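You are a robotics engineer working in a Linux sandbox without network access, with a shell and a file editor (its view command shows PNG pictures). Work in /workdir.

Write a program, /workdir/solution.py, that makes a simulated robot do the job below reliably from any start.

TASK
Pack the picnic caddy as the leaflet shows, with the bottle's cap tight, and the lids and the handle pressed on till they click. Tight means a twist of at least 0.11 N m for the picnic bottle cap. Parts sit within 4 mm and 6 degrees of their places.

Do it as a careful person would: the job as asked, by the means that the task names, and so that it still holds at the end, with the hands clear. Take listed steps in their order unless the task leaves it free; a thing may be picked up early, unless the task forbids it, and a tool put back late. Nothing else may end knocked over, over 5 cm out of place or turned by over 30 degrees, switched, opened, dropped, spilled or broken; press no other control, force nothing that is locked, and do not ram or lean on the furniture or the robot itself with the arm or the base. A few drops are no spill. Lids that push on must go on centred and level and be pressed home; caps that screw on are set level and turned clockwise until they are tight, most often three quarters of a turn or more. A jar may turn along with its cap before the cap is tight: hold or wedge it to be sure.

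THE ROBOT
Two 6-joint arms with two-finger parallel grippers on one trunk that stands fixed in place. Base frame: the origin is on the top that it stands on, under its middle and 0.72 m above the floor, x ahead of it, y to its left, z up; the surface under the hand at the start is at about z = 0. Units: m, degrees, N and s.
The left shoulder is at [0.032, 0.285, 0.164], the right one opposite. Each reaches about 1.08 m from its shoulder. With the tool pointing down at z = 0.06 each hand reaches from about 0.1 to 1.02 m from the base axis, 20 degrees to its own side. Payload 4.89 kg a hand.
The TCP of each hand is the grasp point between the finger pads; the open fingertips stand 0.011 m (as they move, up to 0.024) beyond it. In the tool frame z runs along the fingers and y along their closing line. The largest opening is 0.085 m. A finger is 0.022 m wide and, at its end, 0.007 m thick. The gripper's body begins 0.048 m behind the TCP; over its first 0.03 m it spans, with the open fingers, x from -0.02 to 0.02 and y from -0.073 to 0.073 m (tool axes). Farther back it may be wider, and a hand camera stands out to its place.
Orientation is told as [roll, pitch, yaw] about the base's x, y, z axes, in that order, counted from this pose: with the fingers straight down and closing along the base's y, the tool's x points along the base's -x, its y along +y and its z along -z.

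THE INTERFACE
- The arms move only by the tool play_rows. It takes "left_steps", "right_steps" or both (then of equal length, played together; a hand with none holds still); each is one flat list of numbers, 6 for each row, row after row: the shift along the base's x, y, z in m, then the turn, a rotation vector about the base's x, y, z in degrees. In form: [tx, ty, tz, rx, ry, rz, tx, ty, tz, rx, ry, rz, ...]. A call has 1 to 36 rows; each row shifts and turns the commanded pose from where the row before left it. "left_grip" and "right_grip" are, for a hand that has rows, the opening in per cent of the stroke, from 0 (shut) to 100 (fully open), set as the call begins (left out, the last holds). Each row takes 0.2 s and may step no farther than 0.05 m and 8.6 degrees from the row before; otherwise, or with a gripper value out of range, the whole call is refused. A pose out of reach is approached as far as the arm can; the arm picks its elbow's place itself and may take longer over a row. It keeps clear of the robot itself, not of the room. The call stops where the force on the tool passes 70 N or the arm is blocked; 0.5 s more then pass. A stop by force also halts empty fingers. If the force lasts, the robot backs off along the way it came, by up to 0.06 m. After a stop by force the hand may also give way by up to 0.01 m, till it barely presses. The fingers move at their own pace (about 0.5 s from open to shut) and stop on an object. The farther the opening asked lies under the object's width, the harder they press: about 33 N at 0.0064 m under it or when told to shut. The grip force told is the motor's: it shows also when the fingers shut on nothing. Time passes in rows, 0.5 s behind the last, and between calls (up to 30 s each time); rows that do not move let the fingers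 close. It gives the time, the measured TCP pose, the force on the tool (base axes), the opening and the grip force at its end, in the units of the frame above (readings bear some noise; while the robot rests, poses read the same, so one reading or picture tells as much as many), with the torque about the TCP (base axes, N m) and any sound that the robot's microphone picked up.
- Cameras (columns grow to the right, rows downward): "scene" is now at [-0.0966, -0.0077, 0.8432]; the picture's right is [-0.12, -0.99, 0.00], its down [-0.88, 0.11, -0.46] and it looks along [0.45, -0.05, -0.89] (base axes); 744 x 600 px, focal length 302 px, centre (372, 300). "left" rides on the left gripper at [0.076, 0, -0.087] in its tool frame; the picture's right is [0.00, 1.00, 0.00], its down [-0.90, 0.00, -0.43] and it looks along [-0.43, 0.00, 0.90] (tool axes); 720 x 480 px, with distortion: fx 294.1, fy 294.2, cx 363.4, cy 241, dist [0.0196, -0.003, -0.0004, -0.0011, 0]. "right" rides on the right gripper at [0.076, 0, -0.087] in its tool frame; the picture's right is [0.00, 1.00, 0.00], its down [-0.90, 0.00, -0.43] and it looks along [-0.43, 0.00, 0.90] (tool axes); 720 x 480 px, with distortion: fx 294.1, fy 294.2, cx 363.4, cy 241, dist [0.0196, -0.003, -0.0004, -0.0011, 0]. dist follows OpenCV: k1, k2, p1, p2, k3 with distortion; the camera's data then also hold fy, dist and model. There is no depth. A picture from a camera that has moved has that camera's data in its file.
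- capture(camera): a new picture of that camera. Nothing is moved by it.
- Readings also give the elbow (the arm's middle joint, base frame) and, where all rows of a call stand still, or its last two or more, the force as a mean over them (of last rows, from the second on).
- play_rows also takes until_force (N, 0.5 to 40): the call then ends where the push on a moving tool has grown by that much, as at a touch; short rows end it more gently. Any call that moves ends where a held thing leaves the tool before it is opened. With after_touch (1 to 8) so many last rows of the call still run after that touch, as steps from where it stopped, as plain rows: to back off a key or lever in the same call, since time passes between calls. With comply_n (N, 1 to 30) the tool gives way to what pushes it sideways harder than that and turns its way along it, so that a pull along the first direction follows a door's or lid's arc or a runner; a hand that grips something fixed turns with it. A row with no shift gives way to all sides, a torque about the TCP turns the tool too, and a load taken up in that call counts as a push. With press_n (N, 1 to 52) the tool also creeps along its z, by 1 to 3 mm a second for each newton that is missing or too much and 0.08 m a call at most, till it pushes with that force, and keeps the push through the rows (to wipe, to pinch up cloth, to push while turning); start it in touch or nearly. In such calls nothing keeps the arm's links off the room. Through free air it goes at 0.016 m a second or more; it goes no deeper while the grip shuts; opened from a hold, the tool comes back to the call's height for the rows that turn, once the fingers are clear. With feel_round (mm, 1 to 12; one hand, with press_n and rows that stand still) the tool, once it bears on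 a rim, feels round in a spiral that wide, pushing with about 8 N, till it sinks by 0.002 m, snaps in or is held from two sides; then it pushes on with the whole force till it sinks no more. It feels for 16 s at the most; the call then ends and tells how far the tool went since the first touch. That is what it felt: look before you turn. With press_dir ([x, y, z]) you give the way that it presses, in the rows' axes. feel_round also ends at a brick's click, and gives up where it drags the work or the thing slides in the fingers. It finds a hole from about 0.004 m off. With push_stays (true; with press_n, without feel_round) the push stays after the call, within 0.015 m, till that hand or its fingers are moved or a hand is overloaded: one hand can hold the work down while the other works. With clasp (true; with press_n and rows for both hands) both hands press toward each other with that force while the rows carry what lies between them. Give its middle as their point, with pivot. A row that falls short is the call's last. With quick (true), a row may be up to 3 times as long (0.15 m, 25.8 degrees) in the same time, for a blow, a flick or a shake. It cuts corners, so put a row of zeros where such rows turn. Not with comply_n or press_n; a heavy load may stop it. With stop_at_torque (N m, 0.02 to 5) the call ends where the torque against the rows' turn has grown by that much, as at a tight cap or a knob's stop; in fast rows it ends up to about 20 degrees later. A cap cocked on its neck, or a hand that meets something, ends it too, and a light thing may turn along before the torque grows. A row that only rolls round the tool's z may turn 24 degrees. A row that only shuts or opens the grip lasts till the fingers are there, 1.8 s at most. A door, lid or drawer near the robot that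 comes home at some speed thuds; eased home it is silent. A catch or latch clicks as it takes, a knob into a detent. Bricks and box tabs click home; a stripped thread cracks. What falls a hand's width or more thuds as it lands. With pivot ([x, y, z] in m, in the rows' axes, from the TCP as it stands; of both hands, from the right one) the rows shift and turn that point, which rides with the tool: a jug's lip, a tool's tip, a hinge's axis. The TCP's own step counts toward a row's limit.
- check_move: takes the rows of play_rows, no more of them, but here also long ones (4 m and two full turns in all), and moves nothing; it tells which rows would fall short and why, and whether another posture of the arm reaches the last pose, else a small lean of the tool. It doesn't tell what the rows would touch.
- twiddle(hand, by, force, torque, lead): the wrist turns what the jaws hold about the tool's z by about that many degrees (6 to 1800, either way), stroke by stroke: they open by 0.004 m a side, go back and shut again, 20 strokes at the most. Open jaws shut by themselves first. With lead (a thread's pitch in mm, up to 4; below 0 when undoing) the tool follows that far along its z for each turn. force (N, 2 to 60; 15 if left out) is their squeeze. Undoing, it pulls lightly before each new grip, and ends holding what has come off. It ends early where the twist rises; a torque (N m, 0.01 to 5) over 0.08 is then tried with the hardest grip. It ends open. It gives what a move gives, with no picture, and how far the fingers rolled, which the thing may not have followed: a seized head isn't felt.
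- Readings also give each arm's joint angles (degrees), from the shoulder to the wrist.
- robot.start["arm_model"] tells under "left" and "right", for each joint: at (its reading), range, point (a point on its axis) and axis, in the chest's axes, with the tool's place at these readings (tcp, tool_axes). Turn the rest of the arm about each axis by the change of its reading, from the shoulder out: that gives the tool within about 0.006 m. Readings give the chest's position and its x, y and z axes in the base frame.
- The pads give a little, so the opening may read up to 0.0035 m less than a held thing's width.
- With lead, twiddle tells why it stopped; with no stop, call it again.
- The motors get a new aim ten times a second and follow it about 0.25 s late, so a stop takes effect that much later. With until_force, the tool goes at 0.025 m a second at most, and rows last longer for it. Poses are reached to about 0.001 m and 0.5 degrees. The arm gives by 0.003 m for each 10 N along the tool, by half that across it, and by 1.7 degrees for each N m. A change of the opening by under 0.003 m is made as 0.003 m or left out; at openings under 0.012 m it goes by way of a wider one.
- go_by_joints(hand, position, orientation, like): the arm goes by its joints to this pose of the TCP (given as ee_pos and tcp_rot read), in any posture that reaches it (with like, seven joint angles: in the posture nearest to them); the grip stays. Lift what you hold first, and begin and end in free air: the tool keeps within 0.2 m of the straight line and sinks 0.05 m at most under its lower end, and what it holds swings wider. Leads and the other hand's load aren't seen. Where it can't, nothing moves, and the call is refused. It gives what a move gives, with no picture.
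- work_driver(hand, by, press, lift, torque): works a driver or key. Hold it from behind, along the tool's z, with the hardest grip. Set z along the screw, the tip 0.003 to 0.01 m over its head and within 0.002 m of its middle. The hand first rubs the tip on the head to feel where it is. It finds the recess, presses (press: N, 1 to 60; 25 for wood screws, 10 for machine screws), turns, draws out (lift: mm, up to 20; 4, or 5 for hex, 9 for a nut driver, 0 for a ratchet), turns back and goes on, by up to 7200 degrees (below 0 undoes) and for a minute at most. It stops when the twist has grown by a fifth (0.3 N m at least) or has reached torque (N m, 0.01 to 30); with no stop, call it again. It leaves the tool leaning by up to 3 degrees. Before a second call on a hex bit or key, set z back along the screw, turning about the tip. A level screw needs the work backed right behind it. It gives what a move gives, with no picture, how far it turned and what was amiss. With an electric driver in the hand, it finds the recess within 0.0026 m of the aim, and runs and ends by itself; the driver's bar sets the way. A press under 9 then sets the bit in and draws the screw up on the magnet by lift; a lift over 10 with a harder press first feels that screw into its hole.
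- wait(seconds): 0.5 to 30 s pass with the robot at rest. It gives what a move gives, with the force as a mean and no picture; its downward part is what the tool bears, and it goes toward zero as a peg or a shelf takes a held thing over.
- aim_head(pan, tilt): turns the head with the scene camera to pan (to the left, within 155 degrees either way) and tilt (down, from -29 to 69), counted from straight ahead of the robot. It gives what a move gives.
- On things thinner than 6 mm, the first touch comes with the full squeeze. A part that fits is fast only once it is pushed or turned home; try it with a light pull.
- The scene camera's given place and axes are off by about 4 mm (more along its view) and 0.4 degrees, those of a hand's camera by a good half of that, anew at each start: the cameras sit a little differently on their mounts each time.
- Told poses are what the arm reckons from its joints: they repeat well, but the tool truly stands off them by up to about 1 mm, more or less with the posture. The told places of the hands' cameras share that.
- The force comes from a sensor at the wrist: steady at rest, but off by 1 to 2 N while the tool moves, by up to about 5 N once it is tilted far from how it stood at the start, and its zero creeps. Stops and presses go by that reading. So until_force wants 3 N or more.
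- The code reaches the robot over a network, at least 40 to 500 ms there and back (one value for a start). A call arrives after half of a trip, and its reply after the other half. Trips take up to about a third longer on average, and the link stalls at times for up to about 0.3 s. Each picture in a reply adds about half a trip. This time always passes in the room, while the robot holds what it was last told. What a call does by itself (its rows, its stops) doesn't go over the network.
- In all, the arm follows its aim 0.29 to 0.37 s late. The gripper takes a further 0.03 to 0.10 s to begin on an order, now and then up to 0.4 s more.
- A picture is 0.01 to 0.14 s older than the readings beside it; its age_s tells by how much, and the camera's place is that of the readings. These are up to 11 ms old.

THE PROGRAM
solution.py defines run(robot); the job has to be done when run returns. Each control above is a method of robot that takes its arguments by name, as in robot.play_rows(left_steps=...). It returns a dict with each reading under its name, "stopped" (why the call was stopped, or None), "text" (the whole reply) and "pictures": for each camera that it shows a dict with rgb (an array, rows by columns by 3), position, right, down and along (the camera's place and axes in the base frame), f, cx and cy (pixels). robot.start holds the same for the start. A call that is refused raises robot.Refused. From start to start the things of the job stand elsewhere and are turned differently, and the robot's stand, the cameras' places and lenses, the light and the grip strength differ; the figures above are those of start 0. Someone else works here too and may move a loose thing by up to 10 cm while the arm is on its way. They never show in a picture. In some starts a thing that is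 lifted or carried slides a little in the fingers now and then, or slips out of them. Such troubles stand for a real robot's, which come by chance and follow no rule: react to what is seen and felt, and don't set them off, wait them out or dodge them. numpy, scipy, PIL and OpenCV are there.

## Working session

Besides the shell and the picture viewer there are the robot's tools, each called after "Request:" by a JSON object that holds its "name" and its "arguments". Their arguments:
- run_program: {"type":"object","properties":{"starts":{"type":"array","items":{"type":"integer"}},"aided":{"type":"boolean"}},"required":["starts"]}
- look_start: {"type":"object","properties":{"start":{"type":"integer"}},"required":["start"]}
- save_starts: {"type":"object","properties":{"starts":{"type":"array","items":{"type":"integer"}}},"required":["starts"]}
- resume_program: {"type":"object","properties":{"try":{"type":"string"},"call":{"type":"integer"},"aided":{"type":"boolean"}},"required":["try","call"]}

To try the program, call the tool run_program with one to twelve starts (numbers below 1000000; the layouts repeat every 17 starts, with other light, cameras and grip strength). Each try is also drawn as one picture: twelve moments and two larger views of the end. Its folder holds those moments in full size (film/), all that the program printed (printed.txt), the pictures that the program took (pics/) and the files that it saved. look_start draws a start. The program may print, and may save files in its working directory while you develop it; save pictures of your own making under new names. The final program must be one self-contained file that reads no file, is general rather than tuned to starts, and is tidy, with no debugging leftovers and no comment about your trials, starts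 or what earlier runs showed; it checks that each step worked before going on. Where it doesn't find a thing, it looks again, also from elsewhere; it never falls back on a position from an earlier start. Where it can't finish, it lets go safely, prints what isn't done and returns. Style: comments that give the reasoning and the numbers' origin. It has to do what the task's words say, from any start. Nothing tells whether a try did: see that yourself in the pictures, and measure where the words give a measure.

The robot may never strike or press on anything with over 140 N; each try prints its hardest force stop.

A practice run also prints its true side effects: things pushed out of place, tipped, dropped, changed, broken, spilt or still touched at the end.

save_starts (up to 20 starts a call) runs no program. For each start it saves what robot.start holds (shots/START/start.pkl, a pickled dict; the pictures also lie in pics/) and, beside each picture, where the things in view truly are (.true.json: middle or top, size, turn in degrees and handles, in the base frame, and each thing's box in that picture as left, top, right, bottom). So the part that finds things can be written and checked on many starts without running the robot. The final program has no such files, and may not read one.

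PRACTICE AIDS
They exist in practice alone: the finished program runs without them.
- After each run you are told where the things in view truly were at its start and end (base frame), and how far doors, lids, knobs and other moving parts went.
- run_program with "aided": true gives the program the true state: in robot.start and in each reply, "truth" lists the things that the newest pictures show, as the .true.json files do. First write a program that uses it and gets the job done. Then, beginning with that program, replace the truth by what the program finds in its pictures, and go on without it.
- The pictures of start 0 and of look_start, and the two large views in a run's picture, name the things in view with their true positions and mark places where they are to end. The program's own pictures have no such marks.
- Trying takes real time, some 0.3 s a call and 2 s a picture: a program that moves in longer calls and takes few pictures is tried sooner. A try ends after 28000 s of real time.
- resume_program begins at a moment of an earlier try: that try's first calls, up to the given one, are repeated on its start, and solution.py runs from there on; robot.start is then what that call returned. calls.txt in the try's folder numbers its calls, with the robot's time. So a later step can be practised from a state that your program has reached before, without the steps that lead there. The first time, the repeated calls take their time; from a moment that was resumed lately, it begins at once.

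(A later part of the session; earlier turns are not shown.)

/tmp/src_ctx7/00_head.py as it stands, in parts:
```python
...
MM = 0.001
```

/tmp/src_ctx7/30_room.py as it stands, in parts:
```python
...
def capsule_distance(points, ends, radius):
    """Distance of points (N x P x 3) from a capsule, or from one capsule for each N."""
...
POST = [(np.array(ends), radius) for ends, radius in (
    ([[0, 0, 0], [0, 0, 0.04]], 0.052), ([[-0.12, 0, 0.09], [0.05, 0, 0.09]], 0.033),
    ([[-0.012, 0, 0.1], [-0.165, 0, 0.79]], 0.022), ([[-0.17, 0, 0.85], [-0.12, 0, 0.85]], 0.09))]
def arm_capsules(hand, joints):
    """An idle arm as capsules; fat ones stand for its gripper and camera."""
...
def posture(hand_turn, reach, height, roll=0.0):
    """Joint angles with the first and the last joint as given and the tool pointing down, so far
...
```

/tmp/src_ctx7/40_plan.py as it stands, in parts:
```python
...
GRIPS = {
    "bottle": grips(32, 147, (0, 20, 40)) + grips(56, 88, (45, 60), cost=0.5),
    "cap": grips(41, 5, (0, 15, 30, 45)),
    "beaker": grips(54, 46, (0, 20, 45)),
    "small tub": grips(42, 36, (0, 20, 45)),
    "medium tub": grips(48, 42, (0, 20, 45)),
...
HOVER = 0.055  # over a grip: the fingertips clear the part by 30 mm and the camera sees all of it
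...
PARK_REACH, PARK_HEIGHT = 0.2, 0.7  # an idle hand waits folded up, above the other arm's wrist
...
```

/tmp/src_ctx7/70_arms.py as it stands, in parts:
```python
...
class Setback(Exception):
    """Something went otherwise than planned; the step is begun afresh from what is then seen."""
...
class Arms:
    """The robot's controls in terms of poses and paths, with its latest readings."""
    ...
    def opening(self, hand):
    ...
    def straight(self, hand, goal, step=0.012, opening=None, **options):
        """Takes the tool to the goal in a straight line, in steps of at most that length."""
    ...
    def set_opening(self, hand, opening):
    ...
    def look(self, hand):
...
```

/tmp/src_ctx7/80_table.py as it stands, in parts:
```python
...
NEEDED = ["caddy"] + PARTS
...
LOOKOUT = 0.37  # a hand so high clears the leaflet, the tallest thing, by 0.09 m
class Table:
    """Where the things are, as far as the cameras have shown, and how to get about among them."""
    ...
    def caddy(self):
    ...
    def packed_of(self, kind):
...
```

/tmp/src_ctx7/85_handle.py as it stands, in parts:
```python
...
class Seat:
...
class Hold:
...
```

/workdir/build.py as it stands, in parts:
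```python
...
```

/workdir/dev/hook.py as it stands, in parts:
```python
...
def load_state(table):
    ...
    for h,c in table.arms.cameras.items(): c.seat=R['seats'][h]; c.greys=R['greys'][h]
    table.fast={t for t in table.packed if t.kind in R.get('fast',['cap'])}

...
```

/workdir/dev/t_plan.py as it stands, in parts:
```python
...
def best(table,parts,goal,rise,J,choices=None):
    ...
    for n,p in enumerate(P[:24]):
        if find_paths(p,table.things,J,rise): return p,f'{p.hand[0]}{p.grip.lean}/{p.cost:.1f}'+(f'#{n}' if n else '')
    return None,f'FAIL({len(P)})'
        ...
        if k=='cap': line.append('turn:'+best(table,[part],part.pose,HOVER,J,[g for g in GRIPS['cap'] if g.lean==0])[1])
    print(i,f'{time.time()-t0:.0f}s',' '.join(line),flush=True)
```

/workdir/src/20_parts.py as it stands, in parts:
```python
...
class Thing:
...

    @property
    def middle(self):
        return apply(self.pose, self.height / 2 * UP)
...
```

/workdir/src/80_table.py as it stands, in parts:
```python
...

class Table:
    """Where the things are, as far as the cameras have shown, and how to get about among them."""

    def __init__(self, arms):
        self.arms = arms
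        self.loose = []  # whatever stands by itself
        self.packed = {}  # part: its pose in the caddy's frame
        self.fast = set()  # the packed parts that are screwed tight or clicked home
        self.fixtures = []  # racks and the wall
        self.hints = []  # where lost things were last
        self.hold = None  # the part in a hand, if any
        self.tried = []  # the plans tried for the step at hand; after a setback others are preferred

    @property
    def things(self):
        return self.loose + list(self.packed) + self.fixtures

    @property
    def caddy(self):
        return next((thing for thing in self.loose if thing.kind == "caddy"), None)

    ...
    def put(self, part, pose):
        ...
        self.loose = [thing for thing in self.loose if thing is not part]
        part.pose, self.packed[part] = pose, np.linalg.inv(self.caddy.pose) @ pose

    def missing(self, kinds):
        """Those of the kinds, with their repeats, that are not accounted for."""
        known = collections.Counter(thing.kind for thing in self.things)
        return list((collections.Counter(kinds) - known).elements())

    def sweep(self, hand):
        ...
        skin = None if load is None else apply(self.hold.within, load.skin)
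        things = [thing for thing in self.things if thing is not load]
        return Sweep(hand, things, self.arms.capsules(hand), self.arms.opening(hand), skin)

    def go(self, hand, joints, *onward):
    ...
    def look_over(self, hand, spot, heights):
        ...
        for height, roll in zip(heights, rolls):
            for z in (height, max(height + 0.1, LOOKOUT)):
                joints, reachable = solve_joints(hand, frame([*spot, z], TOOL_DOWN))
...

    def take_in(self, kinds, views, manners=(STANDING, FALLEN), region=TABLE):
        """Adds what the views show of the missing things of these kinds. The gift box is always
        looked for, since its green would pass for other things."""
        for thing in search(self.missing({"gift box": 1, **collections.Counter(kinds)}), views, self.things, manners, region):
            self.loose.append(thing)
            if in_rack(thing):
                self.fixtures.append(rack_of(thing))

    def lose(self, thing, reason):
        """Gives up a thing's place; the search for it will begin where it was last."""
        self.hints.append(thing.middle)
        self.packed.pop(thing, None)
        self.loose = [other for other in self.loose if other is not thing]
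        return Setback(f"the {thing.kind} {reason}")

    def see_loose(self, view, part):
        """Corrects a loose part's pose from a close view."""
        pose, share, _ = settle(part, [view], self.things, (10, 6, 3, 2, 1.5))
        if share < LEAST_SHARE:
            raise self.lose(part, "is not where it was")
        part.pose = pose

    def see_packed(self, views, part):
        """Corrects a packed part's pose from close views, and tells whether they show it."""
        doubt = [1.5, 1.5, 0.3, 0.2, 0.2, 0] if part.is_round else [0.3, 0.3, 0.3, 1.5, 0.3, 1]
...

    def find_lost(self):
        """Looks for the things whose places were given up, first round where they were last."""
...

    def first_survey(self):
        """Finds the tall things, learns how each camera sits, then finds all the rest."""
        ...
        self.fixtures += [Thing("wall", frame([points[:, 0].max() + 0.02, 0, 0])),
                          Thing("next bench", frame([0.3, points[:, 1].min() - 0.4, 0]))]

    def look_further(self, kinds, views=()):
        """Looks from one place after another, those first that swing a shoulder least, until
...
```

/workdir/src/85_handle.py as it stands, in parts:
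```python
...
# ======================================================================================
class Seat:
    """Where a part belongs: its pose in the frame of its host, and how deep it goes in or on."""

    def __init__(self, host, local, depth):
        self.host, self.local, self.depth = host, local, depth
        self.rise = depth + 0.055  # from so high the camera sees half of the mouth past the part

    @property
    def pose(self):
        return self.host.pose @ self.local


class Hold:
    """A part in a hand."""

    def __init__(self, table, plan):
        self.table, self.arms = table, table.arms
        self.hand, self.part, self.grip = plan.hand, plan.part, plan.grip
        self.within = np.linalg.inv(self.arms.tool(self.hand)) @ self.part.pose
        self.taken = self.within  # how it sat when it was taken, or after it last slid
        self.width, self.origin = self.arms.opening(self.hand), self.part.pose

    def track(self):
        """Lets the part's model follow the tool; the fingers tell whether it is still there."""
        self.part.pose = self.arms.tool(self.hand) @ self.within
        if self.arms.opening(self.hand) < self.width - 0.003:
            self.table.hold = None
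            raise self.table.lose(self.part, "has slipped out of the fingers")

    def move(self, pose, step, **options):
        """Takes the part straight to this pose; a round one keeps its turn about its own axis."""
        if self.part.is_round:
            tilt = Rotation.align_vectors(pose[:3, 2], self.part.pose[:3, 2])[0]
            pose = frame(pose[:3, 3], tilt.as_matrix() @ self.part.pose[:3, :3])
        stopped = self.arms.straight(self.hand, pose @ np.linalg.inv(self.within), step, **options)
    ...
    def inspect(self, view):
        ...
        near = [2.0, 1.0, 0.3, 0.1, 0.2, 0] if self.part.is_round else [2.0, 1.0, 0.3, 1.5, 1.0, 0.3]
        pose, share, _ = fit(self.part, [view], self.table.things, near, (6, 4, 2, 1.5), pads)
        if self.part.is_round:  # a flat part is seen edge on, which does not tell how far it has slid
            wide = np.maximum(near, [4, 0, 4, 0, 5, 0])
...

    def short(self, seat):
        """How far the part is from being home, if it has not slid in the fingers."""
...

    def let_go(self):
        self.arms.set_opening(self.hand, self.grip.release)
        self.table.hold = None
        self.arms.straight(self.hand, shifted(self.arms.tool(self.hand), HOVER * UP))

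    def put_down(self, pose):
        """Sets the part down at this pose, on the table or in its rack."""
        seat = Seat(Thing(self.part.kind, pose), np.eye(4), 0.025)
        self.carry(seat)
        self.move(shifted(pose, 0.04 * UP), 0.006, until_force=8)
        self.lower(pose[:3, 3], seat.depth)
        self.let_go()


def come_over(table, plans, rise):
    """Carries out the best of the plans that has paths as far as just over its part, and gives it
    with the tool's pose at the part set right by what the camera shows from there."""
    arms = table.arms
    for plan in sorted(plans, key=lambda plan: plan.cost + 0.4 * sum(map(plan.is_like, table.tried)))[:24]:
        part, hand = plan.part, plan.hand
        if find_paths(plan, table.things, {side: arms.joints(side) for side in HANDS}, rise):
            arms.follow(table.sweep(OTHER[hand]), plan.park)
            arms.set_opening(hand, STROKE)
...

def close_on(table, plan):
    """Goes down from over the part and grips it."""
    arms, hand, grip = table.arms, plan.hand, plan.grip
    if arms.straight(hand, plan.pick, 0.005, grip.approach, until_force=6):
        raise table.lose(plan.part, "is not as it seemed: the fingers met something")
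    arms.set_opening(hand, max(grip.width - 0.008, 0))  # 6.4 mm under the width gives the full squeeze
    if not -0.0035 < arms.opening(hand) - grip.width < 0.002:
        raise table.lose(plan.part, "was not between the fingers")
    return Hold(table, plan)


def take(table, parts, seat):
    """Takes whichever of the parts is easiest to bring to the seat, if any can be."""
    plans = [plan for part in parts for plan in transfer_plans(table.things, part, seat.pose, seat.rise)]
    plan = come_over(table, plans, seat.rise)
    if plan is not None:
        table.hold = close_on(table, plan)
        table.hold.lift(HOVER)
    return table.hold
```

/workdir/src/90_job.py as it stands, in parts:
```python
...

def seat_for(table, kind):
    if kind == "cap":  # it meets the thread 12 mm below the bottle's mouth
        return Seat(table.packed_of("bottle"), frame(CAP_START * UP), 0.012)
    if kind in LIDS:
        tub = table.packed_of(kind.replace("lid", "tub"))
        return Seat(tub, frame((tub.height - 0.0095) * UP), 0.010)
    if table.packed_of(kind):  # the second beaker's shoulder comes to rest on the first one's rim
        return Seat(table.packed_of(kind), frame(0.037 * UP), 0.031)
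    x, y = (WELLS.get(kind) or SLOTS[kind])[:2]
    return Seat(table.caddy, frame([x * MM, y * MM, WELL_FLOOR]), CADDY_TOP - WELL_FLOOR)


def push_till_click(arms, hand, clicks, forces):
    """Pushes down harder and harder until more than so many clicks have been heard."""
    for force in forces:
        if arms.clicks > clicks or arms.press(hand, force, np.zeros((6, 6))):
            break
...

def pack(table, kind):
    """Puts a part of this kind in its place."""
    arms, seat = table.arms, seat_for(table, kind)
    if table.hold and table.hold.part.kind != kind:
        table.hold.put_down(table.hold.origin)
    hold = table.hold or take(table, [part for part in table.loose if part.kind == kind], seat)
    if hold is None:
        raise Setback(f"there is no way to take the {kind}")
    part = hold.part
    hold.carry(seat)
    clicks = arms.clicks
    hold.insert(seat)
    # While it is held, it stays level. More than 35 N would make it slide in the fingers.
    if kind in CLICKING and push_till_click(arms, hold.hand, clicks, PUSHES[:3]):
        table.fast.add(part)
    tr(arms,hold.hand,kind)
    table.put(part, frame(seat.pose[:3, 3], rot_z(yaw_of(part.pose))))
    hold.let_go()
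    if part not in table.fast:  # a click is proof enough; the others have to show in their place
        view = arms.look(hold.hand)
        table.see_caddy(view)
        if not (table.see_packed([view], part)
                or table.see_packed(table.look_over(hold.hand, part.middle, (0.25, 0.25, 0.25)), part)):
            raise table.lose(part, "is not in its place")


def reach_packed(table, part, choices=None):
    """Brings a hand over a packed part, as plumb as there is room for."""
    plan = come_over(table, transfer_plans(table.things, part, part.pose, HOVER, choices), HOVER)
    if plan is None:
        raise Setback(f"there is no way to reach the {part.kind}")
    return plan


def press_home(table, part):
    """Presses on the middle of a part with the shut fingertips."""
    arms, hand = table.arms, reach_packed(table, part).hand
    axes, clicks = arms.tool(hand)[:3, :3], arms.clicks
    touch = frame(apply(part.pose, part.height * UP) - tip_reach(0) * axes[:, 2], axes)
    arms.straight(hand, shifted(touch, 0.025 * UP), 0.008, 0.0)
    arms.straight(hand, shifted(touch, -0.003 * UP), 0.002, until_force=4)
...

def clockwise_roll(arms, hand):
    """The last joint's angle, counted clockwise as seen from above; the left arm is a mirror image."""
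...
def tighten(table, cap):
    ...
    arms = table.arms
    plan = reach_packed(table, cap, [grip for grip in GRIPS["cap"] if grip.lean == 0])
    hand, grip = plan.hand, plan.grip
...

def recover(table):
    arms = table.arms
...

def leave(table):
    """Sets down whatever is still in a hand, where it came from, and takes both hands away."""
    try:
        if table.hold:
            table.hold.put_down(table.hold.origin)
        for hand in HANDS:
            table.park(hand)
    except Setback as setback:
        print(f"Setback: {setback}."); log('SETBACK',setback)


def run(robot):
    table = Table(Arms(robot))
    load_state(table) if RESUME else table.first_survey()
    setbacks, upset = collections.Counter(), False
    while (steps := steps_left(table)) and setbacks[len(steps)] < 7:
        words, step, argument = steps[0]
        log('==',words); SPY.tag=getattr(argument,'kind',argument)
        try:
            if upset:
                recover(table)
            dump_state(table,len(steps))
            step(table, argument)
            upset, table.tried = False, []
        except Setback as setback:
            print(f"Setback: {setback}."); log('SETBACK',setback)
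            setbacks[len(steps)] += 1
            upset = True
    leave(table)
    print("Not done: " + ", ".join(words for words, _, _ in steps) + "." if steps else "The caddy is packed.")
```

```bash
cd /workdir && python - <<'E'
import sys; sys.path.insert(0,'dev')
from ed import *
between('80_table','class Table:','    @property\n    def caddy','''class Table:
    """Where the things are, as far as the cameras have shown, and how to get about among them."""

    def __init__(self, arms):
        self.arms = arms
        self.surveyed = False
        self.loose = []  # whatever stands by itself
        self.packed = {}  # part: its pose in the caddy's frame
        self.fast = set()  # the packed parts that are screwed tight or clicked home
        self.fixtures = []  # racks and the wall
        self.lost = []  # things that are not where they were, each with the seat it was bound for
        self.unsure = set()  # kinds that have fallen, and may now be upside down
        self.hold = None  # the part in a hand, if any
        self.tried = []  # the plans tried for the step at hand; after a setback others are preferred

    @property
    def things(self):
        return self.loose + (list(self.packed) if self.caddy else []) + self.fixtures

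''')
sub('80_table','''        part.pose, self.packed[part] = pose, np.linalg.inv(self.caddy.pose) @ pose
''','''        part.pose, self.packed[part] = pose, np.linalg.inv(self.caddy.pose) @ pose
        self.unsure.discard(part.kind)
''')
sub('80_table','''        known = collections.Counter(thing.kind for thing in self.things)
''','''        known = collections.Counter(thing.kind for thing in [*self.loose, *self.packed])
''')
sub('80_table','''        things = [thing for thing in self.things if thing is not load]
''','''        things = [thing for thing in self.things if thing is not load]
        things += [Thing("shroud", thing.pose) for thing, _ in self.lost if thing.kind == "caddy"]
''')
sub('80_table','''            for z in (height, max(height + 0.1, LOOKOUT)):''','''            for z in (height, LOOKOUT, LOOKOUT + 0.07):  # higher where something is in the way''')
between('80_table','    def take_in','    def see_loose','''    def take_in(self, kinds, views, manners=(STANDING, FALLEN), region=TABLE):
        """Adds what the views show of the missing things of these kinds. The gift box is always
        looked for, since its green would pass for other things."""
        wanted = self.missing({"gift box": 1, **collections.Counter(kinds)})
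        for thing in search(wanted, views, self.things, manners, region):
            self.loose.append(thing)
            if thing.kind == "caddy":
                self.move_caddy(thing.pose)
            elif in_rack(thing):
                self.fixtures.append(rack_of(thing))
            elif thing.kind in ENDS_ALIKE and not is_level(thing.pose):
                self.unsure.add(thing.kind)

    def lose(self, thing, reason, seat=None):
        """Gives up a thing's place; the search for it will begin where it was last. One that
        was on its way to a seat has fallen."""
        self.lost.append((thing, seat))
        self.packed.pop(thing, None)
        self.loose = [other for other in self.loose if other is not thing]
        if seat and thing.kind in ENDS_ALIKE:
            self.unsure.add(thing.kind)
        return Setback(f"the {thing.kind} {reason}")

''')
between('80_table','    def find_lost','    def first_survey','''    def fell_home(self, kind, seat, views):
        """Notes a part that has fallen straight into its seat. Sunk in, it mostly escapes the search."""
        found = [thing for thing in self.loose if thing.kind == kind and seat.holds(thing)]
        if found or kind in self.missing(PARTS):
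            part = found[0] if found else Thing(kind, seat.pose)
            if found or self.see_packed(views, part):
                self.put(part, seat.pose)

    def find(self, kinds):
        """Looks for what is lost, first round where it was last, and then for whatever else of
        these kinds is missing."""
        views = []
        while self.lost:
            thing, seat = self.lost[-1]
            region = thing.middle[:2] + np.array([[-0.2], [0.2]])
            manners = (STANDING, FALLEN, ASKEW) if thing.kind in PARTS else (STANDING,)
            for hand in sorted(HANDS, key=lambda hand: np.linalg.norm(self.arms.tool(hand)[:3, 3] - thing.middle)):
                if thing.kind in self.missing(NEEDED):
                    views += self.look_over(hand, thing.middle, (0.25, 0.3, 0.25))
                    self.take_in(NEEDED, views, manners, region)
                    if seat and seat.final and self.caddy:
                        self.fell_home(thing.kind, seat, views)
            self.lost.pop()
        self.look_further(kinds, views)
        if self.missing(kinds):
            raise Setback("cannot find the " + ", the ".join(self.missing(kinds)))

''')
sub('80_table','''                          Thing("next bench", frame([0.3, points[:, 1].min() - 0.4, 0]))]
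''','''                          Thing("next bench", frame([0.3, points[:, 1].min() - 0.4, 0]))]
        self.surveyed = True
''')

between('85_handle','class Seat:','    def move(self','''class Seat:
    """A place for a part: its pose in the frame of its host, or of the table if that is None, and
    how deep it goes in or on. The final one is where the leaflet shows it."""

    def __init__(self, host, local, depth=0.025, final=False):
        self.host, self.local, self.depth, self.final = host, local, depth, final
        self.rise = depth + 0.055  # from so high the camera sees half of the mouth past the part

    @property
    def pose(self):
        return self.host.pose @ self.local if self.host else self.local

    def holds(self, part):
        return lean_of(part.pose) < 5 and np.linalg.norm((part.pose - self.pose)[:3, 3]) < 0.004


class Hold:
    """A part in a hand, on its way to a seat."""

    def __init__(self, table, plan, seat):
        self.table, self.arms, self.seat = table, table.arms, seat
        self.hand, self.part, self.grip = plan.hand, plan.part, plan.grip
        self.within = np.linalg.inv(self.arms.tool(self.hand)) @ self.part.pose
        self.taken = self.within  # how it sat when it was taken, or after it last slid
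        self.width, self.origin = self.arms.opening(self.hand), Seat(None, self.part.pose)

    def track(self):
        """Lets the part's model follow the tool; the fingers tell whether it is still there."""
        self.part.pose = self.arms.tool(self.hand) @ self.within
        if self.arms.opening(self.hand) < self.width - 0.003:
            self.table.hold = None
            raise self.table.lose(self.part, "has slipped out of the fingers", self.seat)

''')
sub('85_handle','''        pose, share, _ = fit(self.part, [view], self.table.things, near, (6, 4, 2, 1.5), pads)
''','''        if not is_level(self.origin.pose):  # the way it lay was less well known than that it stood
            near = np.maximum(near, [0, 0, 1.5, 0.5, 1.5, 0.5])
        pose, share, _ = fit(self.part, [view], self.table.things, near, (6, 4, 2, 1.5), pads)
''')
between('85_handle','    def let_go','def come_over','''    def let_go(self):
        self.arms.set_opening(self.hand, self.grip.release)
        self.table.hold = None
        if self.grip.past:  # straight up, fingers beside a stem would catch its head
            self.arms.straight(self.hand, self.arms.tool(self.hand) @ frame(-0.025 * UP), 0.008)
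        self.arms.straight(self.hand, shifted(self.arms.tool(self.hand), HOVER * UP))

    def set_down(self, seat):
        """Leaves the part in a seat that is not its final one."""
        self.seat = seat
        if abs(self.part.pose - seat.pose)[:2].max() > 0.02:  # else it is over it already
            self.carry(seat)
        if seat.host:
            self.insert(seat)
        else:
            self.move(shifted(seat.pose, (seat.depth + 0.015) * UP), 0.006, until_force=8)
            self.lower(seat.pose[:3, 3], seat.depth)
        self.part.pose = frame([*self.part.pose[:2, 3], seat.pose[2, 3]], seat.pose[:3, :3])
        self.let_go()


''')
between('85_handle','def close_on',None,'''def close_on(table, plan):
    """Goes down from over the part and grips it; if that fails, goes up again."""
    arms, hand, grip = table.arms, plan.hand, plan.grip
    stopped = arms.straight(hand, plan.pick, 0.005, grip.approach, until_force=6)
    if stopped and (arms.tool(hand) - plan.pick)[2, 3] > 0.002:  # less than that is a touch of the table
        fault = "is not as it seemed: the fingers met something"
    else:
        arms.set_opening(hand, max(grip.width - 0.008, 0))  # 6.4 mm under the width gives the full squeeze
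        if -0.0035 < arms.opening(hand) - grip.width < 0.002:
            return
        fault = "was not between the fingers"
        arms.set_opening(hand, grip.approach)
    arms.straight(hand, shifted(plan.pick, HOVER * UP))
    raise table.lose(plan.part, fault)


def take(table, parts, seat):
    """Takes whichever of the parts is easiest to bring to the seat, and tells whether any could be."""
    plans = [plan for part in parts for plan in transfer_plans(table.things, part, seat.pose, seat.rise)]
    plan = come_over(table, plans, seat.rise)
    if plan is not None:
        close_on(table, plan)
        table.hold = Hold(table, plan, seat)
        table.hold.lift(HOVER)
    return plan is not None


def reach(table, part, most_lean=45):
    """Brings a hand over a part that is to stay where it is, as plumb as there is room for."""
    choices = [grip for grip in GRIPS[part.kind] if abs(grip.lean) <= most_lean and not grip.past]
    return come_over(table, transfer_plans(table.things, part, part.pose, HOVER, choices), HOVER)


def touch_top(arms, hand, part):
    """Lowers the shut fingertips onto the middle of a part, and tells whether they met its top."""
    axes = arms.tool(hand)[:3, :3]
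    touch = frame(apply(part.pose, part.height * UP) - tip_reach(0) * axes[:, 2], axes)
    arms.straight(hand, shifted(touch, 0.025 * UP), 0.008, 0.0)
    return bool(arms.straight(hand, shifted(touch, -0.006 * UP), 0.002, until_force=4))


def feel_which_way_up(table, part):
    """A tub is open at its top and a lid or cap is shut there; if the fingertips find it
    otherwise, the part stands on its head."""
    turned_over = frame(part.height * UP, rot_y(180))
    if lean_of(part.pose) > 90:
        part.pose = part.pose @ turned_over
    plan = reach(table, part, 0)
    if plan is not None:
        if touch_top(table.arms, plan.hand, part) == (part.kind in TUBS):
            part.pose = part.pose @ turned_over
        table.arms.straight(plan.hand, shifted(plan.pick, HOVER * UP))
        table.unsure.remove(part.kind)


def free_spots(things, count):
    """Spots on the table that both hands reach, with the most room round them."""
    grid = np.stack(np.meshgrid(np.arange(0.2, 0.61, 0.02), np.arange(-0.3, 0.51, 0.02), 0.02), -1).reshape(-1, 3)
    room = np.min([thing.distance(grid, 0.3) for thing in things]
                  + [capsule_distance(grid[None], *capsule)[0] / 2 for hand in HANDS
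                     for capsule in arm_capsules(hand, np.zeros(6))[:1]], axis=0)
    spots = []
    for _ in range(count):
        spots.append(grid[room.argmax(), :2])
        room[np.linalg.norm(grid[:, :2] - spots[-1], axis=1) < 0.13] = -1
    return spots


def stopovers(table, part, seat):
    """Yields places where a part can be left for a fresh grip that leads on to its seat: upright
    ones, then ones on its side. Cutlery does not stand on the table, but the handle's slot holds it."""
    others = [thing for thing in table.things if thing is not part]
    spots = free_spots(others, 5)

    def on_table(rests, yaws):
        poses = placed(rests, np.array([[*spot, yaw, index] for spot in spots for yaw in yaws
                                        for index in range(len(rests))]))
        return [Seat(None, pose) for pose in poses
                if all(thing.distance(apply(pose, part.skin)).min() > 0.02 for thing in others)]

    def leads_to(stop, goals):
        return any(transfer_plans(others, Thing(part.kind, stop.pose), goal.pose, goal.rise) for goal in goals)

    if part.is_round:
        upright = on_table([np.eye(4)], [0])
    else:
        upright = [Seat(table.caddy, frame(WELL_FLOOR * UP, rot_z(turn)), CADDY_TOP - WELL_FLOOR)
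                   for turn in (0, 180) if part.kind != "handle"]
    upright = [stop for stop in upright if leads_to(stop, [seat])]
    yield from upright
    goals = upright[:2] + [seat] * (part.kind not in table.unsure)
    lying = [rest for rest in resting_poses(part.kind, FALLEN) if not is_level(rest)]
    yield from (stop for stop in on_table(lying, np.arange(0, 360, 45)) if leads_to(stop, goals))


def fetch(table, kind, seat):
    """Takes a part of this kind with a grip that will do for its seat. One that lies badly is
    first set down elsewhere, as often as it takes to turn it the right way up."""
    for _ in range(5):
        parts = [part for part in table.loose if part.kind == kind]
        part = min(parts, key=lambda part: lean_of(part.pose))
        if kind in table.unsure and is_level(part.pose):
            feel_which_way_up(table, part)
        if kind not in table.unsure and take(table, parts, seat):
            return
        stop = next((stop for stop in stopovers(table, part, seat) if take(table, [part], stop)), None)
        if stop is None:
            break
        log('   stopover',stop.pose[:3,3]*1000,lean_of(stop.pose))
        table.hold.set_down(stop)
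    raise Setback(f"there is no way to take the {kind}")
''')

between('90_job','def seat_for','def push_till','''def seat_for(table, kind):
    """Where the next part of this kind belongs."""
    if kind == "cap":  # it meets the thread 12 mm below the bottle's mouth
        host, place, depth = table.packed_of("bottle"), CAP_START * UP, 0.012
    elif kind in LIDS:
        host = table.packed_of(kind.replace("lid", "tub"))
        place, depth = (host.height - 0.0095) * UP, 0.010
    elif table.packed_of(kind):  # the second beaker's shoulder comes to rest on the first one's rim
        host, place, depth = table.packed_of(kind), 0.037 * UP, 0.031
    else:
        x, y = (WELLS.get(kind) or SLOTS[kind])[:2]
        host, place, depth = table.caddy, [x * MM, y * MM, WELL_FLOOR], CADDY_TOP - WELL_FLOOR
    return Seat(host, frame(place), depth, final=True)


''')
between('90_job','def pack(table','def clockwise_roll','''def pack(table, kind):
    """Puts a part of this kind in its place."""
    arms, seat = table.arms, seat_for(table, kind)
    if table.hold and table.hold.part.kind != kind:
        table.hold.set_down(table.hold.origin)
    if table.hold is None:
        fetch(table, kind, seat)
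    hold, part, clicks = table.hold, table.hold.part, arms.clicks
    hold.seat = seat
    try:
        hold.carry(seat)
        hold.insert(seat)
    except Setback:
        # A fresh grip may do better. But a flat part would not find its rack again from afar.
        if table.hold and table.caddy and (part.is_round or hold.is_over(hold.origin)):
            hold.set_down(hold.origin)
        raise
    # While it is held, it stays level. More than 35 N would make it slide in the fingers.
    if kind in CLICKING and push_till_click(arms, hold.hand, clicks, PUSHES[:1 if hold.grip.past else 3]):
        table.fast.add(part)
    tr(arms,hold.hand,kind)
    table.put(part, frame(seat.pose[:3, 3], rot_z(yaw_of(part.pose))))
    hold.let_go()
    if part not in table.fast:  # a click is proof enough; the others have to show in their place
        view = arms.look(hold.hand)
        table.see_caddy(view)
        if not (table.see_packed([view], part)
                or table.see_packed(table.look_over(hold.hand, part.middle, (0.25, 0.25, 0.25)), part)):
            raise table.lose(part, "is not in its place", seat)


def reach_packed(table, part, most_lean):
    plan = reach(table, part, most_lean)
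    if plan is None:
        raise Setback(f"there is no way to reach the {part.kind}")
    return plan


def press_home(table, part):
    """Presses on the middle of a part with the shut fingertips."""
    arms, plan = table.arms, reach_packed(table, part, 45)
    clicks = arms.clicks
    clicked = touch_top(arms, plan.hand, part) and push_till_click(arms, plan.hand, clicks, PUSHES)
    arms.straight(plan.hand, shifted(plan.pick, HOVER * UP))
    if not clicked:
        raise Setback(f"the {part.kind} does not click")
    table.fast.add(part)


''')
sub('90_job','''reach_packed(table, cap, [grip for grip in GRIPS["cap"] if grip.lean == 0])''','''reach_packed(table, cap, 0)''')
sub('85_handle','''        if abs(self.part.pose - seat.pose)[:2].max() > 0.02:  # else it is over it already
''','''        if not self.is_over(seat):
''')
sub('85_handle','''    def short(self, seat):''','''    def is_over(self, seat):
        return abs(self.part.pose - seat.pose)[:2].max() < 0.02

    def short(self, seat):''')
between('90_job','def recover',None,'''def leave(table):
    """Sets down whatever is still in a hand and takes both hands away."""
    for _ in range(3):
        try:
            if table.hold:
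                table.hold.set_down(table.hold.origin)
            for hand in HANDS:
                table.park(hand)
            return
        except Setback as setback:
            print(f"Setback: {setback}."); log('SETBACK',setback)
    if table.hold:  # there is no way back, so it is lowered till it bears on whatever is under it
        hand, part = table.hold.hand, table.hold.part
        lowest = apply(part.pose, part.skin)[:, 2].min()
        table.arms.straight(hand, shifted(table.arms.tool(hand), -lowest * UP), 0.005, until_force=4)
        table.hold.let_go()


def work(table):
    """Takes the steps in turn. After a setback it finds what was lost and begins the step anew."""
    setbacks = collections.Counter()
    while (steps := steps_left(table)) and setbacks[len(steps)] < 7:
        words, step, argument = steps[0]
        due = ["caddy"] + PARTS[:len(table.packed) + 1]
        try:
            if not table.surveyed:
                table.first_survey()
            elif table.lost or table.missing(due):
                table.find(due)
            else:
                log('==',words); SPY.tag=getattr(argument,'kind',argument); dump_state(table,len(steps))
                step(table, argument)
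                table.tried = []
        except Setback as setback:
            print(f"Setback: {setback}."); log('SETBACK',setback)
            setbacks[len(steps)] += 1


def run(robot):
    table = Table(Arms(robot))
    if RESUME: load_state(table)
    try:
        work(table)
    finally:
        leave(table)
        undone = [words for words, _, _ in steps_left(table)]
        print("Not done: " + ", ".join(undone) + "." if undone else "The caddy is packed.")
''')
E
sed -i "s/    table.fast={t for t in table.packed/    table.surveyed=True\n    table.fast={t for t in table.packed/" dev/hook.py
cat > dev/t_mc.py <<'E'
# Monte-Carlo of awkward parts: python t_mc.py MODE SEED layouts..   MODE: slide | lie | flip
from t_plan import *
mode=sys.argv[1]; rng=np.random.default_rng(int(sys.argv[2])); stats=collections.Counter()
def plan(table,parts,seat,J):
    P=sorted([p for part in parts for p in transfer_plans(table.things,part,seat.pose,seat.rise)],key=lambda p:p.cost)
    return next((p for p in P[:24] if find_paths(p,table.things,J,seat.rise)),None)
def sim(table,part,seat,J):
    out=''
    for _ in range(5):
        if part.kind in table.unsure and is_level(part.pose): table.unsure.clear()
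        if part.kind not in table.unsure:
            p=plan(table,[part],seat,J)
            if p: return out+f'{p.hand[0]}{p.grip.lean}',True
        for stop in stopovers(table,part,seat):
            p=plan(table,[part],stop,J)
            if p: break
        else: break
        part.pose=stop.pose; out+=f'{p.hand[0]}{p.grip.lean}>'+('S' if stop.host else 'U' if is_level(stop.pose) else 'L')+'>'
    gap,who=min((t.distance(apply(part.pose,part.skin)).min(),t.kind) for t in table.things if t is not part)
    return out+f'FAIL[{who} {gap*1000:.0f} at {part.middle[0]:.2f},{part.middle[1]:.2f} picks {len(transfer_plans(table.things,part,part.pose,0.01))}]',False
for i in map(int,sys.argv[3:]):
    table=world(i); J={h:posture(-20,PARK_REACH,PARK_HEIGHT,90) for h in HANDS}; line=[]; t0=time.time()
    for k in PARTS:
        seat=seat_for(table,k); part=[t for t in table.loose if t.kind==k][-1]; home=part.pose; table.unsure=set()
        if not(mode=='slide' and k in FLAT or mode=='flip' and k in FLAT+('bottle',)):
            for _ in range(300):
                if mode=='slide': part.pose=shifted(home,rot_z(rng.uniform(0,360))@[rng.uniform(0.04,0.1),0,0])
                else:
                    rests=[r for r in resting_poses(k,FALLEN) if not is_level(r)] if mode=='lie' else [frame(part.height*UP,rot_y(180))]
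                    s=rng.random(); xy=home[:2,3]*s+seat.pose[:2,3]*(1-s)+rng.normal(0,0.04,2)
                    part.pose=placed(rests,np.array([[*xy,rng.uniform(0,360),rng.integers(len(rests))]]))[0]
                    if k in ENDS_ALIKE: table.unsure={k}
                P=apply(part.pose,part.skin)
                if all(t.distance(P).min()>(0.015 if mode=='slide' else 0) for t in table.things if t is not part) and all(capsule_distance(P[None],*c).min()>0.01 for c in POST+[arm_capsules(h,np.zeros(6))[0] for h in HANDS]): break
            t1=time.time(); s,ok=sim(table,part,seat,J); stats[ok,s.count('>')//2]+=1
            if mode!='slide' or not ok or '>' in s: line.append(f'{k[0]+k.split()[-1][:3]}:{s}'+(f'({time.time()-t1:.0f}s)' if time.time()-t1>15 else ''))
        table.put(part,seat.pose)
    print(i,f'{time.time()-t0:.0f}s',' '.join(line),flush=True)
print(dict(stats))
E
export OMP_NUM_THREADS=1 OPENBLAS_NUM_THREADS=1; cd dev; (timeout 560 python t_mc.py slide 1 $(seq 0 16) > /tmp/p1 2>&1 &  timeout 560 python t_mc.py lie 1 $(seq 0 7) > /tmp/p2 2>&1; wait); cat /tmp/p1 /tmp/p2
```

```text
0 12s 
1 11s 
2 10s 
3 10s 
4 9s 
5 10s 
6 11s 
7 10s 
8 10s 
9 10s 
10 10s 
11 12s 
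12 9s 
13 9s 
14 10s 
15 10s 
16 10s 
{(True, 0): 170}
0 88s bbot:FAIL[caddy 0 at 0.29,-0.23 picks 0](15s) ccap:r45>U>l0 bbea:l90>L>l32 bbea:FAIL[rack 28 at 0.45,-0.31 picks 0] sspo:l-50 ffor:FAIL[caddy 5 at 0.24,-0.21 picks 0] stub:l60>U>l0 mtub:l90>L>l45>U>l0 ltub:l60>U>l0 slid:r45>U>l0 mlid:l45>U>l0 llid:FAIL[caddy 18 at 0.20,-0.01 picks 0] hhan:l90>L>l40
1 86s bbot:r90>L>l60 ccap:FAIL[caddy 15 at 0.27,-0.33 picks 0] bbea:FAIL[leaflet 28 at 0.54,0.03 picks 0] bbea:l45 sspo:r90>L>l60>S>r0 ffor:l90>L>l50>S>r0 stub:l60>U>l0 mtub:l45>U>l0 ltub:r60>U>l0 slid:FAIL[caddy 2 at 0.48,-0.11 picks 0] mlid:l90>L>l30>U>l0 llid:r45>U>l0 hhan:r50
2 52s bbot:r45 ccap:r45>U>r0 bbea:l-60 bbea:r32 sspo:l60 ffor:l60>S>r0 stub:r45>U>r0 mtub:l90>L>r60>U>r0 ltub:l32>U>r0 slid:l90>L>r45>U>r0 mlid:l30>U>r0 llid:r90>L>r45>U>r0 hhan:r-50
3 63s bbot:r40 ccap:r45>U>r0 bbea:r60 bbea:FAIL[caddy 1 at 0.46,0.07 picks 0] sspo:l90>L>r60>S>r0 ffor:r-60>S>r0 stub:r90>L>r60>U>r0 mtub:l-135>L>r60>U>r0 ltub:r60>U>r0 slid:l45>U>r0 mlid:r30>U>r0 llid:r30>U>r0 hhan:l60
4 115s bbot:l90>L>r60 ccap:l90>L>r45>U>l0 bbea:l60 bbea:l60 sspo:r60>L>l60 ffor:r60>L>l50>S>l0 stub:r90>L>r60>U>l0 mtub:l90>L>r60>U>l0 ltub:l45>U>l0(37s) slid:r90>L>r45>U>l0 mlid:FAIL[caddy 0 at 0.26,0.37 picks 0] llid:l90>L>r45>U>l0 hhan:l40
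5 113s bbot:l90>L>l60 ccap:l-45>U>l0(34s) bbea:l90>L>l60 bbea:r45 sspo:l90>L>l50>S>r0 ffor:r-90>L>l40>S>r0 stub:FAIL[caddy 22 at 0.46,-0.07 picks 0] mtub:l-90>L>l60>U>l0 ltub:l-45>U>l0 slid:l135>L>l30>U>l0 mlid:l30>U>l0 llid:l-45>U>l0 hhan:r-50>L>l40
```

```bash
cd /workdir && cat > dev/drop.py <<'E'
# dev only: lets parts fall on purpose, to practise the recovery
DROP_SETS=[['bottle','spoon','small tub','large lid'],['cap','fork','medium tub','handle'],['beaker','spoon','large tub','small lid'],['beaker','fork','medium lid','handle']]
DROPS=None; TILT=0.5
_carry=Hold.carry; _follow=Arms.follow
def carry(self,seat):
    global DROPS,RNG
    if DROPS is None:
        RNG=np.random.default_rng(int(abs(SPY.start['pictures']['scene']['position'][0])*1e6)); DROPS=list(DROP_SETS[RNG.integers(4)]); log('DROPS',DROPS)
    if not(seat.final and self.part.kind in DROPS): return _carry(self,seat)
    DROPS.remove(self.part.kind); arms=self.arms; h=self.hand
    def follow(a,sweep,path):
        Arms.follow=_follow; f=RNG.uniform(0.2,1.15); k=max(int(len(path)*f),2); _follow(a,sweep,path[:k])
        tilt=RNG.uniform(25,50)*RNG.choice([-1,1]) if RNG.random()<TILT and f<0.7 and self.part.is_round else 0
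        if tilt: a.straight(h,shifted(a.tool(h),0.02*UP)@frame(axes=rot_y(tilt)))
        log('DROP',self.part.kind,'f',f,'tilt',tilt); a.set_opening(h,self.grip.release+0.01); a.set_opening(h,max(self.grip.width-0.008,0)); SPY.wait(seconds=1.0)
        if tilt: a.straight(h,a.tool(h)@frame(axes=rot_y(-tilt)))
        SPY.capture(camera='scene'); log('    true',[(t['kind'],t['centre'],t['yaw'],t['tilt']) for t in SPY.truth if t['kind']==self.part.kind])
    Arms.follow=follow
    try: _carry(self,seat)
    finally: Arms.follow=_follow
Hold.carry=carry
_search=search
def search(wanted,views,things,manners,region=TABLE):
    global DEBUG
    O=[]; DEBUG=O.extend; t=time.time(); q=_fit; F=_search(wanted,views,things,manners,region)
    log('   search',wanted,len(views),f'{time.time()-t:.0f}s',[(f.kind,(f.middle*1000).round(),round(lean_of(f.pose))) for f in F] if len(F)<4 else len(F))
    if ASKEW in manners: log('   offers',[(round(s,2),t.kind,(t.middle*1000).round(),round(lean_of(t.pose))) for s,t in sorted(O,key=lambda o:-o[0])[:4]])
    return F
E
sed -i 's|^/^SETBACK/|/^DROP / {l=l" DROP"; next}\n/^ stopover/ {l=l" =>"int($NF); next}\n/^SETBACK/|' sm
export OMP_NUM_THREADS=1 OPENBLAS_NUM_THREADS=1; cd dev; (timeout 200 python t_mc.py flip 1 3 > /tmp/p1 2>&1 &  timeout 200 python t_mc.py flip 1 7 > /tmp/p2 2>&1; wait); cat /tmp/p1 /tmp/p2; cd ..; python build.py hook.py drop.py
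```

```text
3 81s ccap:l135>L>r30 bbea:l135>L>r60 bbea:l135>L>r60 stub:r135>L>r60 mtub:r135>L>r60 ltub:r135>L>r90>L>r45(21s) slid:l135>L>l45 mlid:l135>L>l45 llid:l135>L>l45
{(True, 1): 8, (True, 2): 1}
7 75s ccap:r135>L>l30 bbea:r135>L>l60 bbea:r135>L>l60 stub:r135>L>l60 mtub:r135>L>l60 ltub:r135>L>l60 slid:r135>L>l30 mlid:l135>L>l30 llid:l135>L>l30
{(True, 1): 9}
2029 lines
```

Request:
{"name": "run_program", "arguments": {"starts": [18,22,25,26], "aided": true}}

```text
start 18: the program ran to its end; ended at 208 s after 84 calls; force stops 0; side effects: none; picture: runs/026_start18/film.png
truly, at the start (base frame, m): picnic caddy middle [0.409, -0.218, 0.018], turned -178.0 degrees; small picnic tub middle [0.12, -0.075, 0.025], turned 101.0 degrees; medium picnic tub middle [0.349, 0.121, 0.03], turned -72.0 degrees; large picnic tub middle [0.421, 0.303, 0.035], turned 23.0 degrees; picnic bottle middle [0.581, -0.327, 0.083], turned -168.0 degrees; picnic beaker middle [0.175, -0.519, 0.034], turned 170.0 degrees; picnic beaker middle [0.52, -0.04, 0.034], turned -69.0 degrees; picnic fork middle [0.283, -0.556, 0.074], turned -90.0 degrees; picnic spoon middle [0.278, -0.504, 0.073], turned -90.0 degrees; small tub lid middle [0.47, 0.098, 0.007], turned -95.0 degrees; medium tub lid middle [0.328, -0.052, 0.007], turned -73.0 degrees; large tub lid middle [0.253, 0.118, 0.007], turned 6.0 degrees; picnic bottle cap middle [0.182, -0.323, 0.011], turned -147.0 degrees; caddy handle middle [0.42, -0.55, 0.108], turned -90.0 degrees; leaflet middle [0.681, 0.017, 0.133], turned -91.0 degrees; picnic gift box middle [0.71, -0.7, 0.105], turned -86.0 degrees
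truly, at the end (base frame, m): picnic caddy middle [0.408, -0.218, 0.018], turned -178.0 degrees; small picnic tub middle [0.12, -0.075, 0.025], turned 101.0 degrees; medium picnic tub middle [0.349, 0.121, 0.03], turned -72.0 degrees; large picnic tub middle [0.421, 0.303, 0.035], turned 23.0 degrees; picnic bottle middle [0.581, -0.226, 0.028], turned 25.0 degrees; picnic beaker middle [0.175, -0.519, 0.034], turned 170.0 degrees; picnic beaker middle [0.52, -0.04, 0.034], turned -69.0 degrees; picnic fork middle [0.283, -0.556, 0.074], turned -90.0 degrees; picnic spoon middle [0.278, -0.504, 0.073], turned -90.0 degrees; small tub lid middle [0.47, 0.098, 0.007], turned -95.0 degrees; medium tub lid middle [0.328, -0.052, 0.007], turned -73.0 degrees; large tub lid middle [0.253, 0.118, 0.007], turned 6.0 degrees; picnic bottle cap middle [0.182, -0.323, 0.011], turned -147.0 degrees; caddy handle middle [0.42, -0.55, 0.108], turned -90.0 degrees
Setback: the bottle has slipped out of the fingers.
Setback: there is no way to take the bottle.
Setback: there is no way to take the bottle.
Setback: there is no way to take the bottle.
Setback: there is no way to take the bottle.
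Setback: there is no way to take the bottle.
Setback: there is no way to take the bottle.
Not done: pack the bottle, pack the cap, tighten the cap, pack the beaker, pack the beaker, pack the spoon, pack the fork, pack the small tub, pack the medium tub, pack the large tub, pack the small lid, press the small lid home, pack the medium lid, press the medium lid home, pack the large lid, press the large lid home, pack the handle, press the handle home.
calls 84 shots 25 sim 208s real 289s

start 22: the program ran to its end; ended at 774 s after 371 calls; force stops 0; side effects: none; picture: runs/026_start22/film.png
truly, at the start (base frame, m): picnic caddy middle [0.365, -0.232, 0.018], turned -87.0 degrees; small picnic tub middle [0.442, -0.007, 0.025], turned -122.0 degrees; medium picnic tub middle [0.476, 0.234, 0.03], turned -132.0 degrees; large picnic tub middle [0.28, 0.221, 0.035], turned -96.0 degrees; picnic bottle middle [0.588, -0.24, 0.083], turned 175.0 degrees; picnic beaker middle [0.428, -0.439, 0.034], turned 164.0 degrees; picnic beaker middle [0.421, 0.125, 0.034], turned -132.0 degrees; small tub lid middle [0.08, -0.1, 0.007], turned -28.0 degrees; medium tub lid middle [0.198, -0.116, 0.007], turned 1.0 degrees; large tub lid middle [0.299, 0.013, 0.007], turned -52.0 degrees; picnic bottle cap middle [0.145, -0.226, 0.011], turned 89.0 degrees; caddy handle middle [0.42, -0.55, 0.108], turned -90.0 degrees; leaflet middle [0.663, 0.043, 0.133], turned -82.0 degrees; picnic gift box middle [0.71, -0.7, 0.105], turned -86.0 degrees
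truly, at the end (base frame, m): picnic caddy middle [0.365, -0.232, 0.018], turned -87.0 degrees; small picnic tub middle [0.442, -0.007, 0.025], turned -122.0 degrees; medium picnic tub middle [0.476, 0.234, 0.03], turned -132.0 degrees; large picnic tub middle [0.28, 0.221, 0.035], turned -96.0 degrees; picnic bottle middle [0.4, -0.151, 0.089], turned -155.0 degrees; picnic beaker middle [0.41, -0.308, 0.077], turned 21.0 degrees; picnic beaker middle [0.409, -0.308, 0.04], turned 158.0 degrees; picnic fork middle [0.282, -0.556, 0.074], turned -90.0 degrees; picnic spoon middle [0.288, -0.413, 0.003], turned -84.0 degrees; small tub lid middle [0.08, -0.1, 0.007], turned -28.0 degrees; medium tub lid middle [0.198, -0.116, 0.007], turned 1.0 degrees; large tub lid middle [0.299, 0.013, 0.007], turned -52.0 degrees; picnic bottle cap middle [0.4, -0.151, 0.165], turned 95.0 degrees; caddy handle middle [0.42, -0.55, 0.108], turned -90.0 degrees
Setback: the beaker has slipped out of the fingers.
Setback: the beaker has slipped out of the fingers.
Setback: the spoon has slipped out of the fingers.
Setback: the spoon was not between the fingers.
Setback: the spoon was not between the fingers.
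Setback: the spoon was not between the fingers.
Setback: the spoon was not between the fingers.
Setback: the spoon was not between the fingers.
Setback: the spoon was not between the fingers.
Not done: pack the spoon, pack the fork, pack the small tub, pack the medium tub, pack the large tub, pack the small lid, press the small lid home, pack the medium lid, press the medium lid home, pack the large lid, press the large lid home, pack the handle, press the handle home.
calls 371 shots 96 sim 774s real 637s

start 25: the program ran to its end; ended at 618 s after 302 calls; force stops 0; side effects: none; picture: runs/026_start25/film.png
truly, at the start (base frame, m): picnic caddy middle [0.278, -0.11, 0.018], turned -179.0 degrees; small picnic tub middle [0.332, 0.043, 0.025], turned 12.0 degrees; medium picnic tub middle [0.296, 0.282, 0.03], turned 171.0 degrees; large picnic tub middle [0.441, 0.048, 0.035], turned -162.0 degrees; picnic bottle middle [0.539, -0.272, 0.083], turned -11.0 degrees; picnic beaker middle [0.348, 0.193, 0.034], turned -135.0 degrees; small tub lid middle [0.41, 0.299, 0.007], turned -84.0 degrees; medium tub lid middle [0.485, 0.203, 0.007], turned -103.0 degrees; large tub lid middle [0.42, 0.384, 0.007], turned 77.0 degrees; picnic bottle cap middle [0.545, -0.474, 0.011], turned 150.0 degrees; caddy handle middle [0.42, -0.4, 0.108], turned -90.0 degrees; leaflet middle [0.667, 0.264, 0.133], turned -92.0 degrees; tumbler shipping case middle [0.7, -1.04, 0.068], turned -87.0 degrees; picnic gift box middle [0.71, -0.55, 0.105], turned -86.0 degrees
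truly, at the end (base frame, m): picnic caddy middle [0.278, -0.11, 0.018], turned -179.0 degrees; small picnic tub middle [0.332, 0.043, 0.025], turned 12.0 degrees; medium picnic tub middle [0.296, 0.282, 0.03], turned 171.0 degrees; large picnic tub middle [0.441, 0.048, 0.035], turned -162.0 degrees; picnic bottle middle [0.36, -0.15, 0.089], turned 25.0 degrees; picnic beaker middle [0.2, -0.149, 0.077], turned -123.0 degrees; picnic beaker middle [0.199, -0.15, 0.04], turned -156.0 degrees; picnic fork middle [0.282, -0.406, 0.074], turned -90.0 degrees; picnic spoon middle [0.347, -0.236, 0.003], turned 88.0 degrees; small tub lid middle [0.41, 0.299, 0.007], turned -84.0 degrees; medium tub lid middle [0.485, 0.203, 0.007], turned -103.0 degrees; large tub lid middle [0.42, 0.384, 0.007], turned 77.0 degrees; picnic bottle cap middle [0.36, -0.15, 0.165], turned -124.0 degrees; caddy handle middle [0.42, -0.4, 0.108], turned -90.0 degrees
Setback: the beaker has slipped out of the fingers.
Setback: the spoon has slipped out of the fingers.
Setback: there is no way to take the spoon.
Setback: there is no way to take the spoon.
Setback: there is no way to take the spoon.
Setback: there is no way to take the spoon.
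Setback: there is no way to take the spoon.
Setback: there is no way to take the spoon.
Not done: pack the spoon, pack the fork, pack the small tub, pack the medium tub, pack the large tub, pack the small lid, press the small lid home, pack the medium lid, press the medium lid home, pack the large lid, press the large lid home, pack the handle, press the handle home.
calls 302 shots 84 sim 618s real 693s

start 26: the program ran to its end; ended at 464 s after 192 calls; force stops 0; side effects: none; picture: runs/026_start26/film.png
truly, at the start (base frame, m): picnic caddy middle [0.287, 0.027, 0.018], turned -2.0 degrees; small picnic tub middle [0.258, 0.444, 0.025], turned 157.0 degrees; medium picnic tub middle [0.489, 0.088, 0.03], turned 112.0 degrees; large picnic tub middle [0.477, -0.126, 0.035], turned -71.0 degrees; picnic bottle middle [0.581, -0.108, 0.083], turned 43.0 degrees; picnic beaker middle [0.32, -0.175, 0.034], turned 148.0 degrees; picnic beaker middle [0.509, 0.19, 0.034], turned -51.0 degrees; picnic fork middle [0.282, -0.356, 0.074], turned -90.0 degrees; picnic spoon middle [0.278, -0.304, 0.073], turned -90.0 degrees; small tub lid middle [0.339, 0.168, 0.007], turned -108.0 degrees; large tub lid middle [0.494, 0.414, 0.007], turned -107.0 degrees; picnic bottle cap middle [0.172, -0.247, 0.011], turned 22.0 degrees; caddy handle middle [0.42, -0.35, 0.108], turned -90.0 degrees; leaflet middle [0.687, 0.227, 0.133], turned -95.0 degrees; picnic gift box middle [0.71, -0.5, 0.105], turned -86.0 degrees
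truly, at the end (base frame, m): picnic caddy middle [0.287, 0.027, 0.018], turned -2.0 degrees; small picnic tub middle [0.258, 0.444, 0.025], turned 157.0 degrees; medium picnic tub middle [0.489, 0.088, 0.03], turned 112.0 degrees; large picnic tub middle [0.477, -0.126, 0.035], turned -71.0 degrees; picnic bottle middle [0.209, 0.07, 0.089], turned 86.0 degrees; picnic beaker middle [0.411, -0.099, 0.027], turned -31.0 degrees; picnic beaker middle [0.369, 0.065, 0.04], turned -53.0 degrees; picnic fork middle [0.282, -0.356, 0.074], turned -90.0 degrees; picnic spoon middle [0.278, -0.304, 0.073], turned -90.0 degrees; small tub lid middle [0.339, 0.168, 0.007], turned -108.0 degrees; medium tub lid middle [0.134, 0.291, 0.007], turned -68.0 degrees; large tub lid middle [0.494, 0.414, 0.007], turned -107.0 degrees; picnic bottle cap middle [0.209, 0.07, 0.165], turned 1.0 degrees; caddy handle middle [0.42, -0.35, 0.108], turned -90.0 degrees
Setback: the beaker has slipped out of the fingers.
Setback: there is no way to take the beaker.
Setback: there is no way to take the beaker.
Setback: there is no way to take the beaker.
Setback: there is no way to take the beaker.
Setback: there is no way to take the beaker.
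Setback: there is no way to take the beaker.
Setback: there is no way to take the beaker.
Not done: pack the beaker, pack the spoon, pack the fork, pack the small tub, pack the medium tub, pack the large tub, pack the small lid, press the small lid home, pack the medium lid, press the medium lid home, pack the large lid, press the large lid home, pack the handle, press the handle home.
calls 192 shots 51 sim 463s real 511s
```

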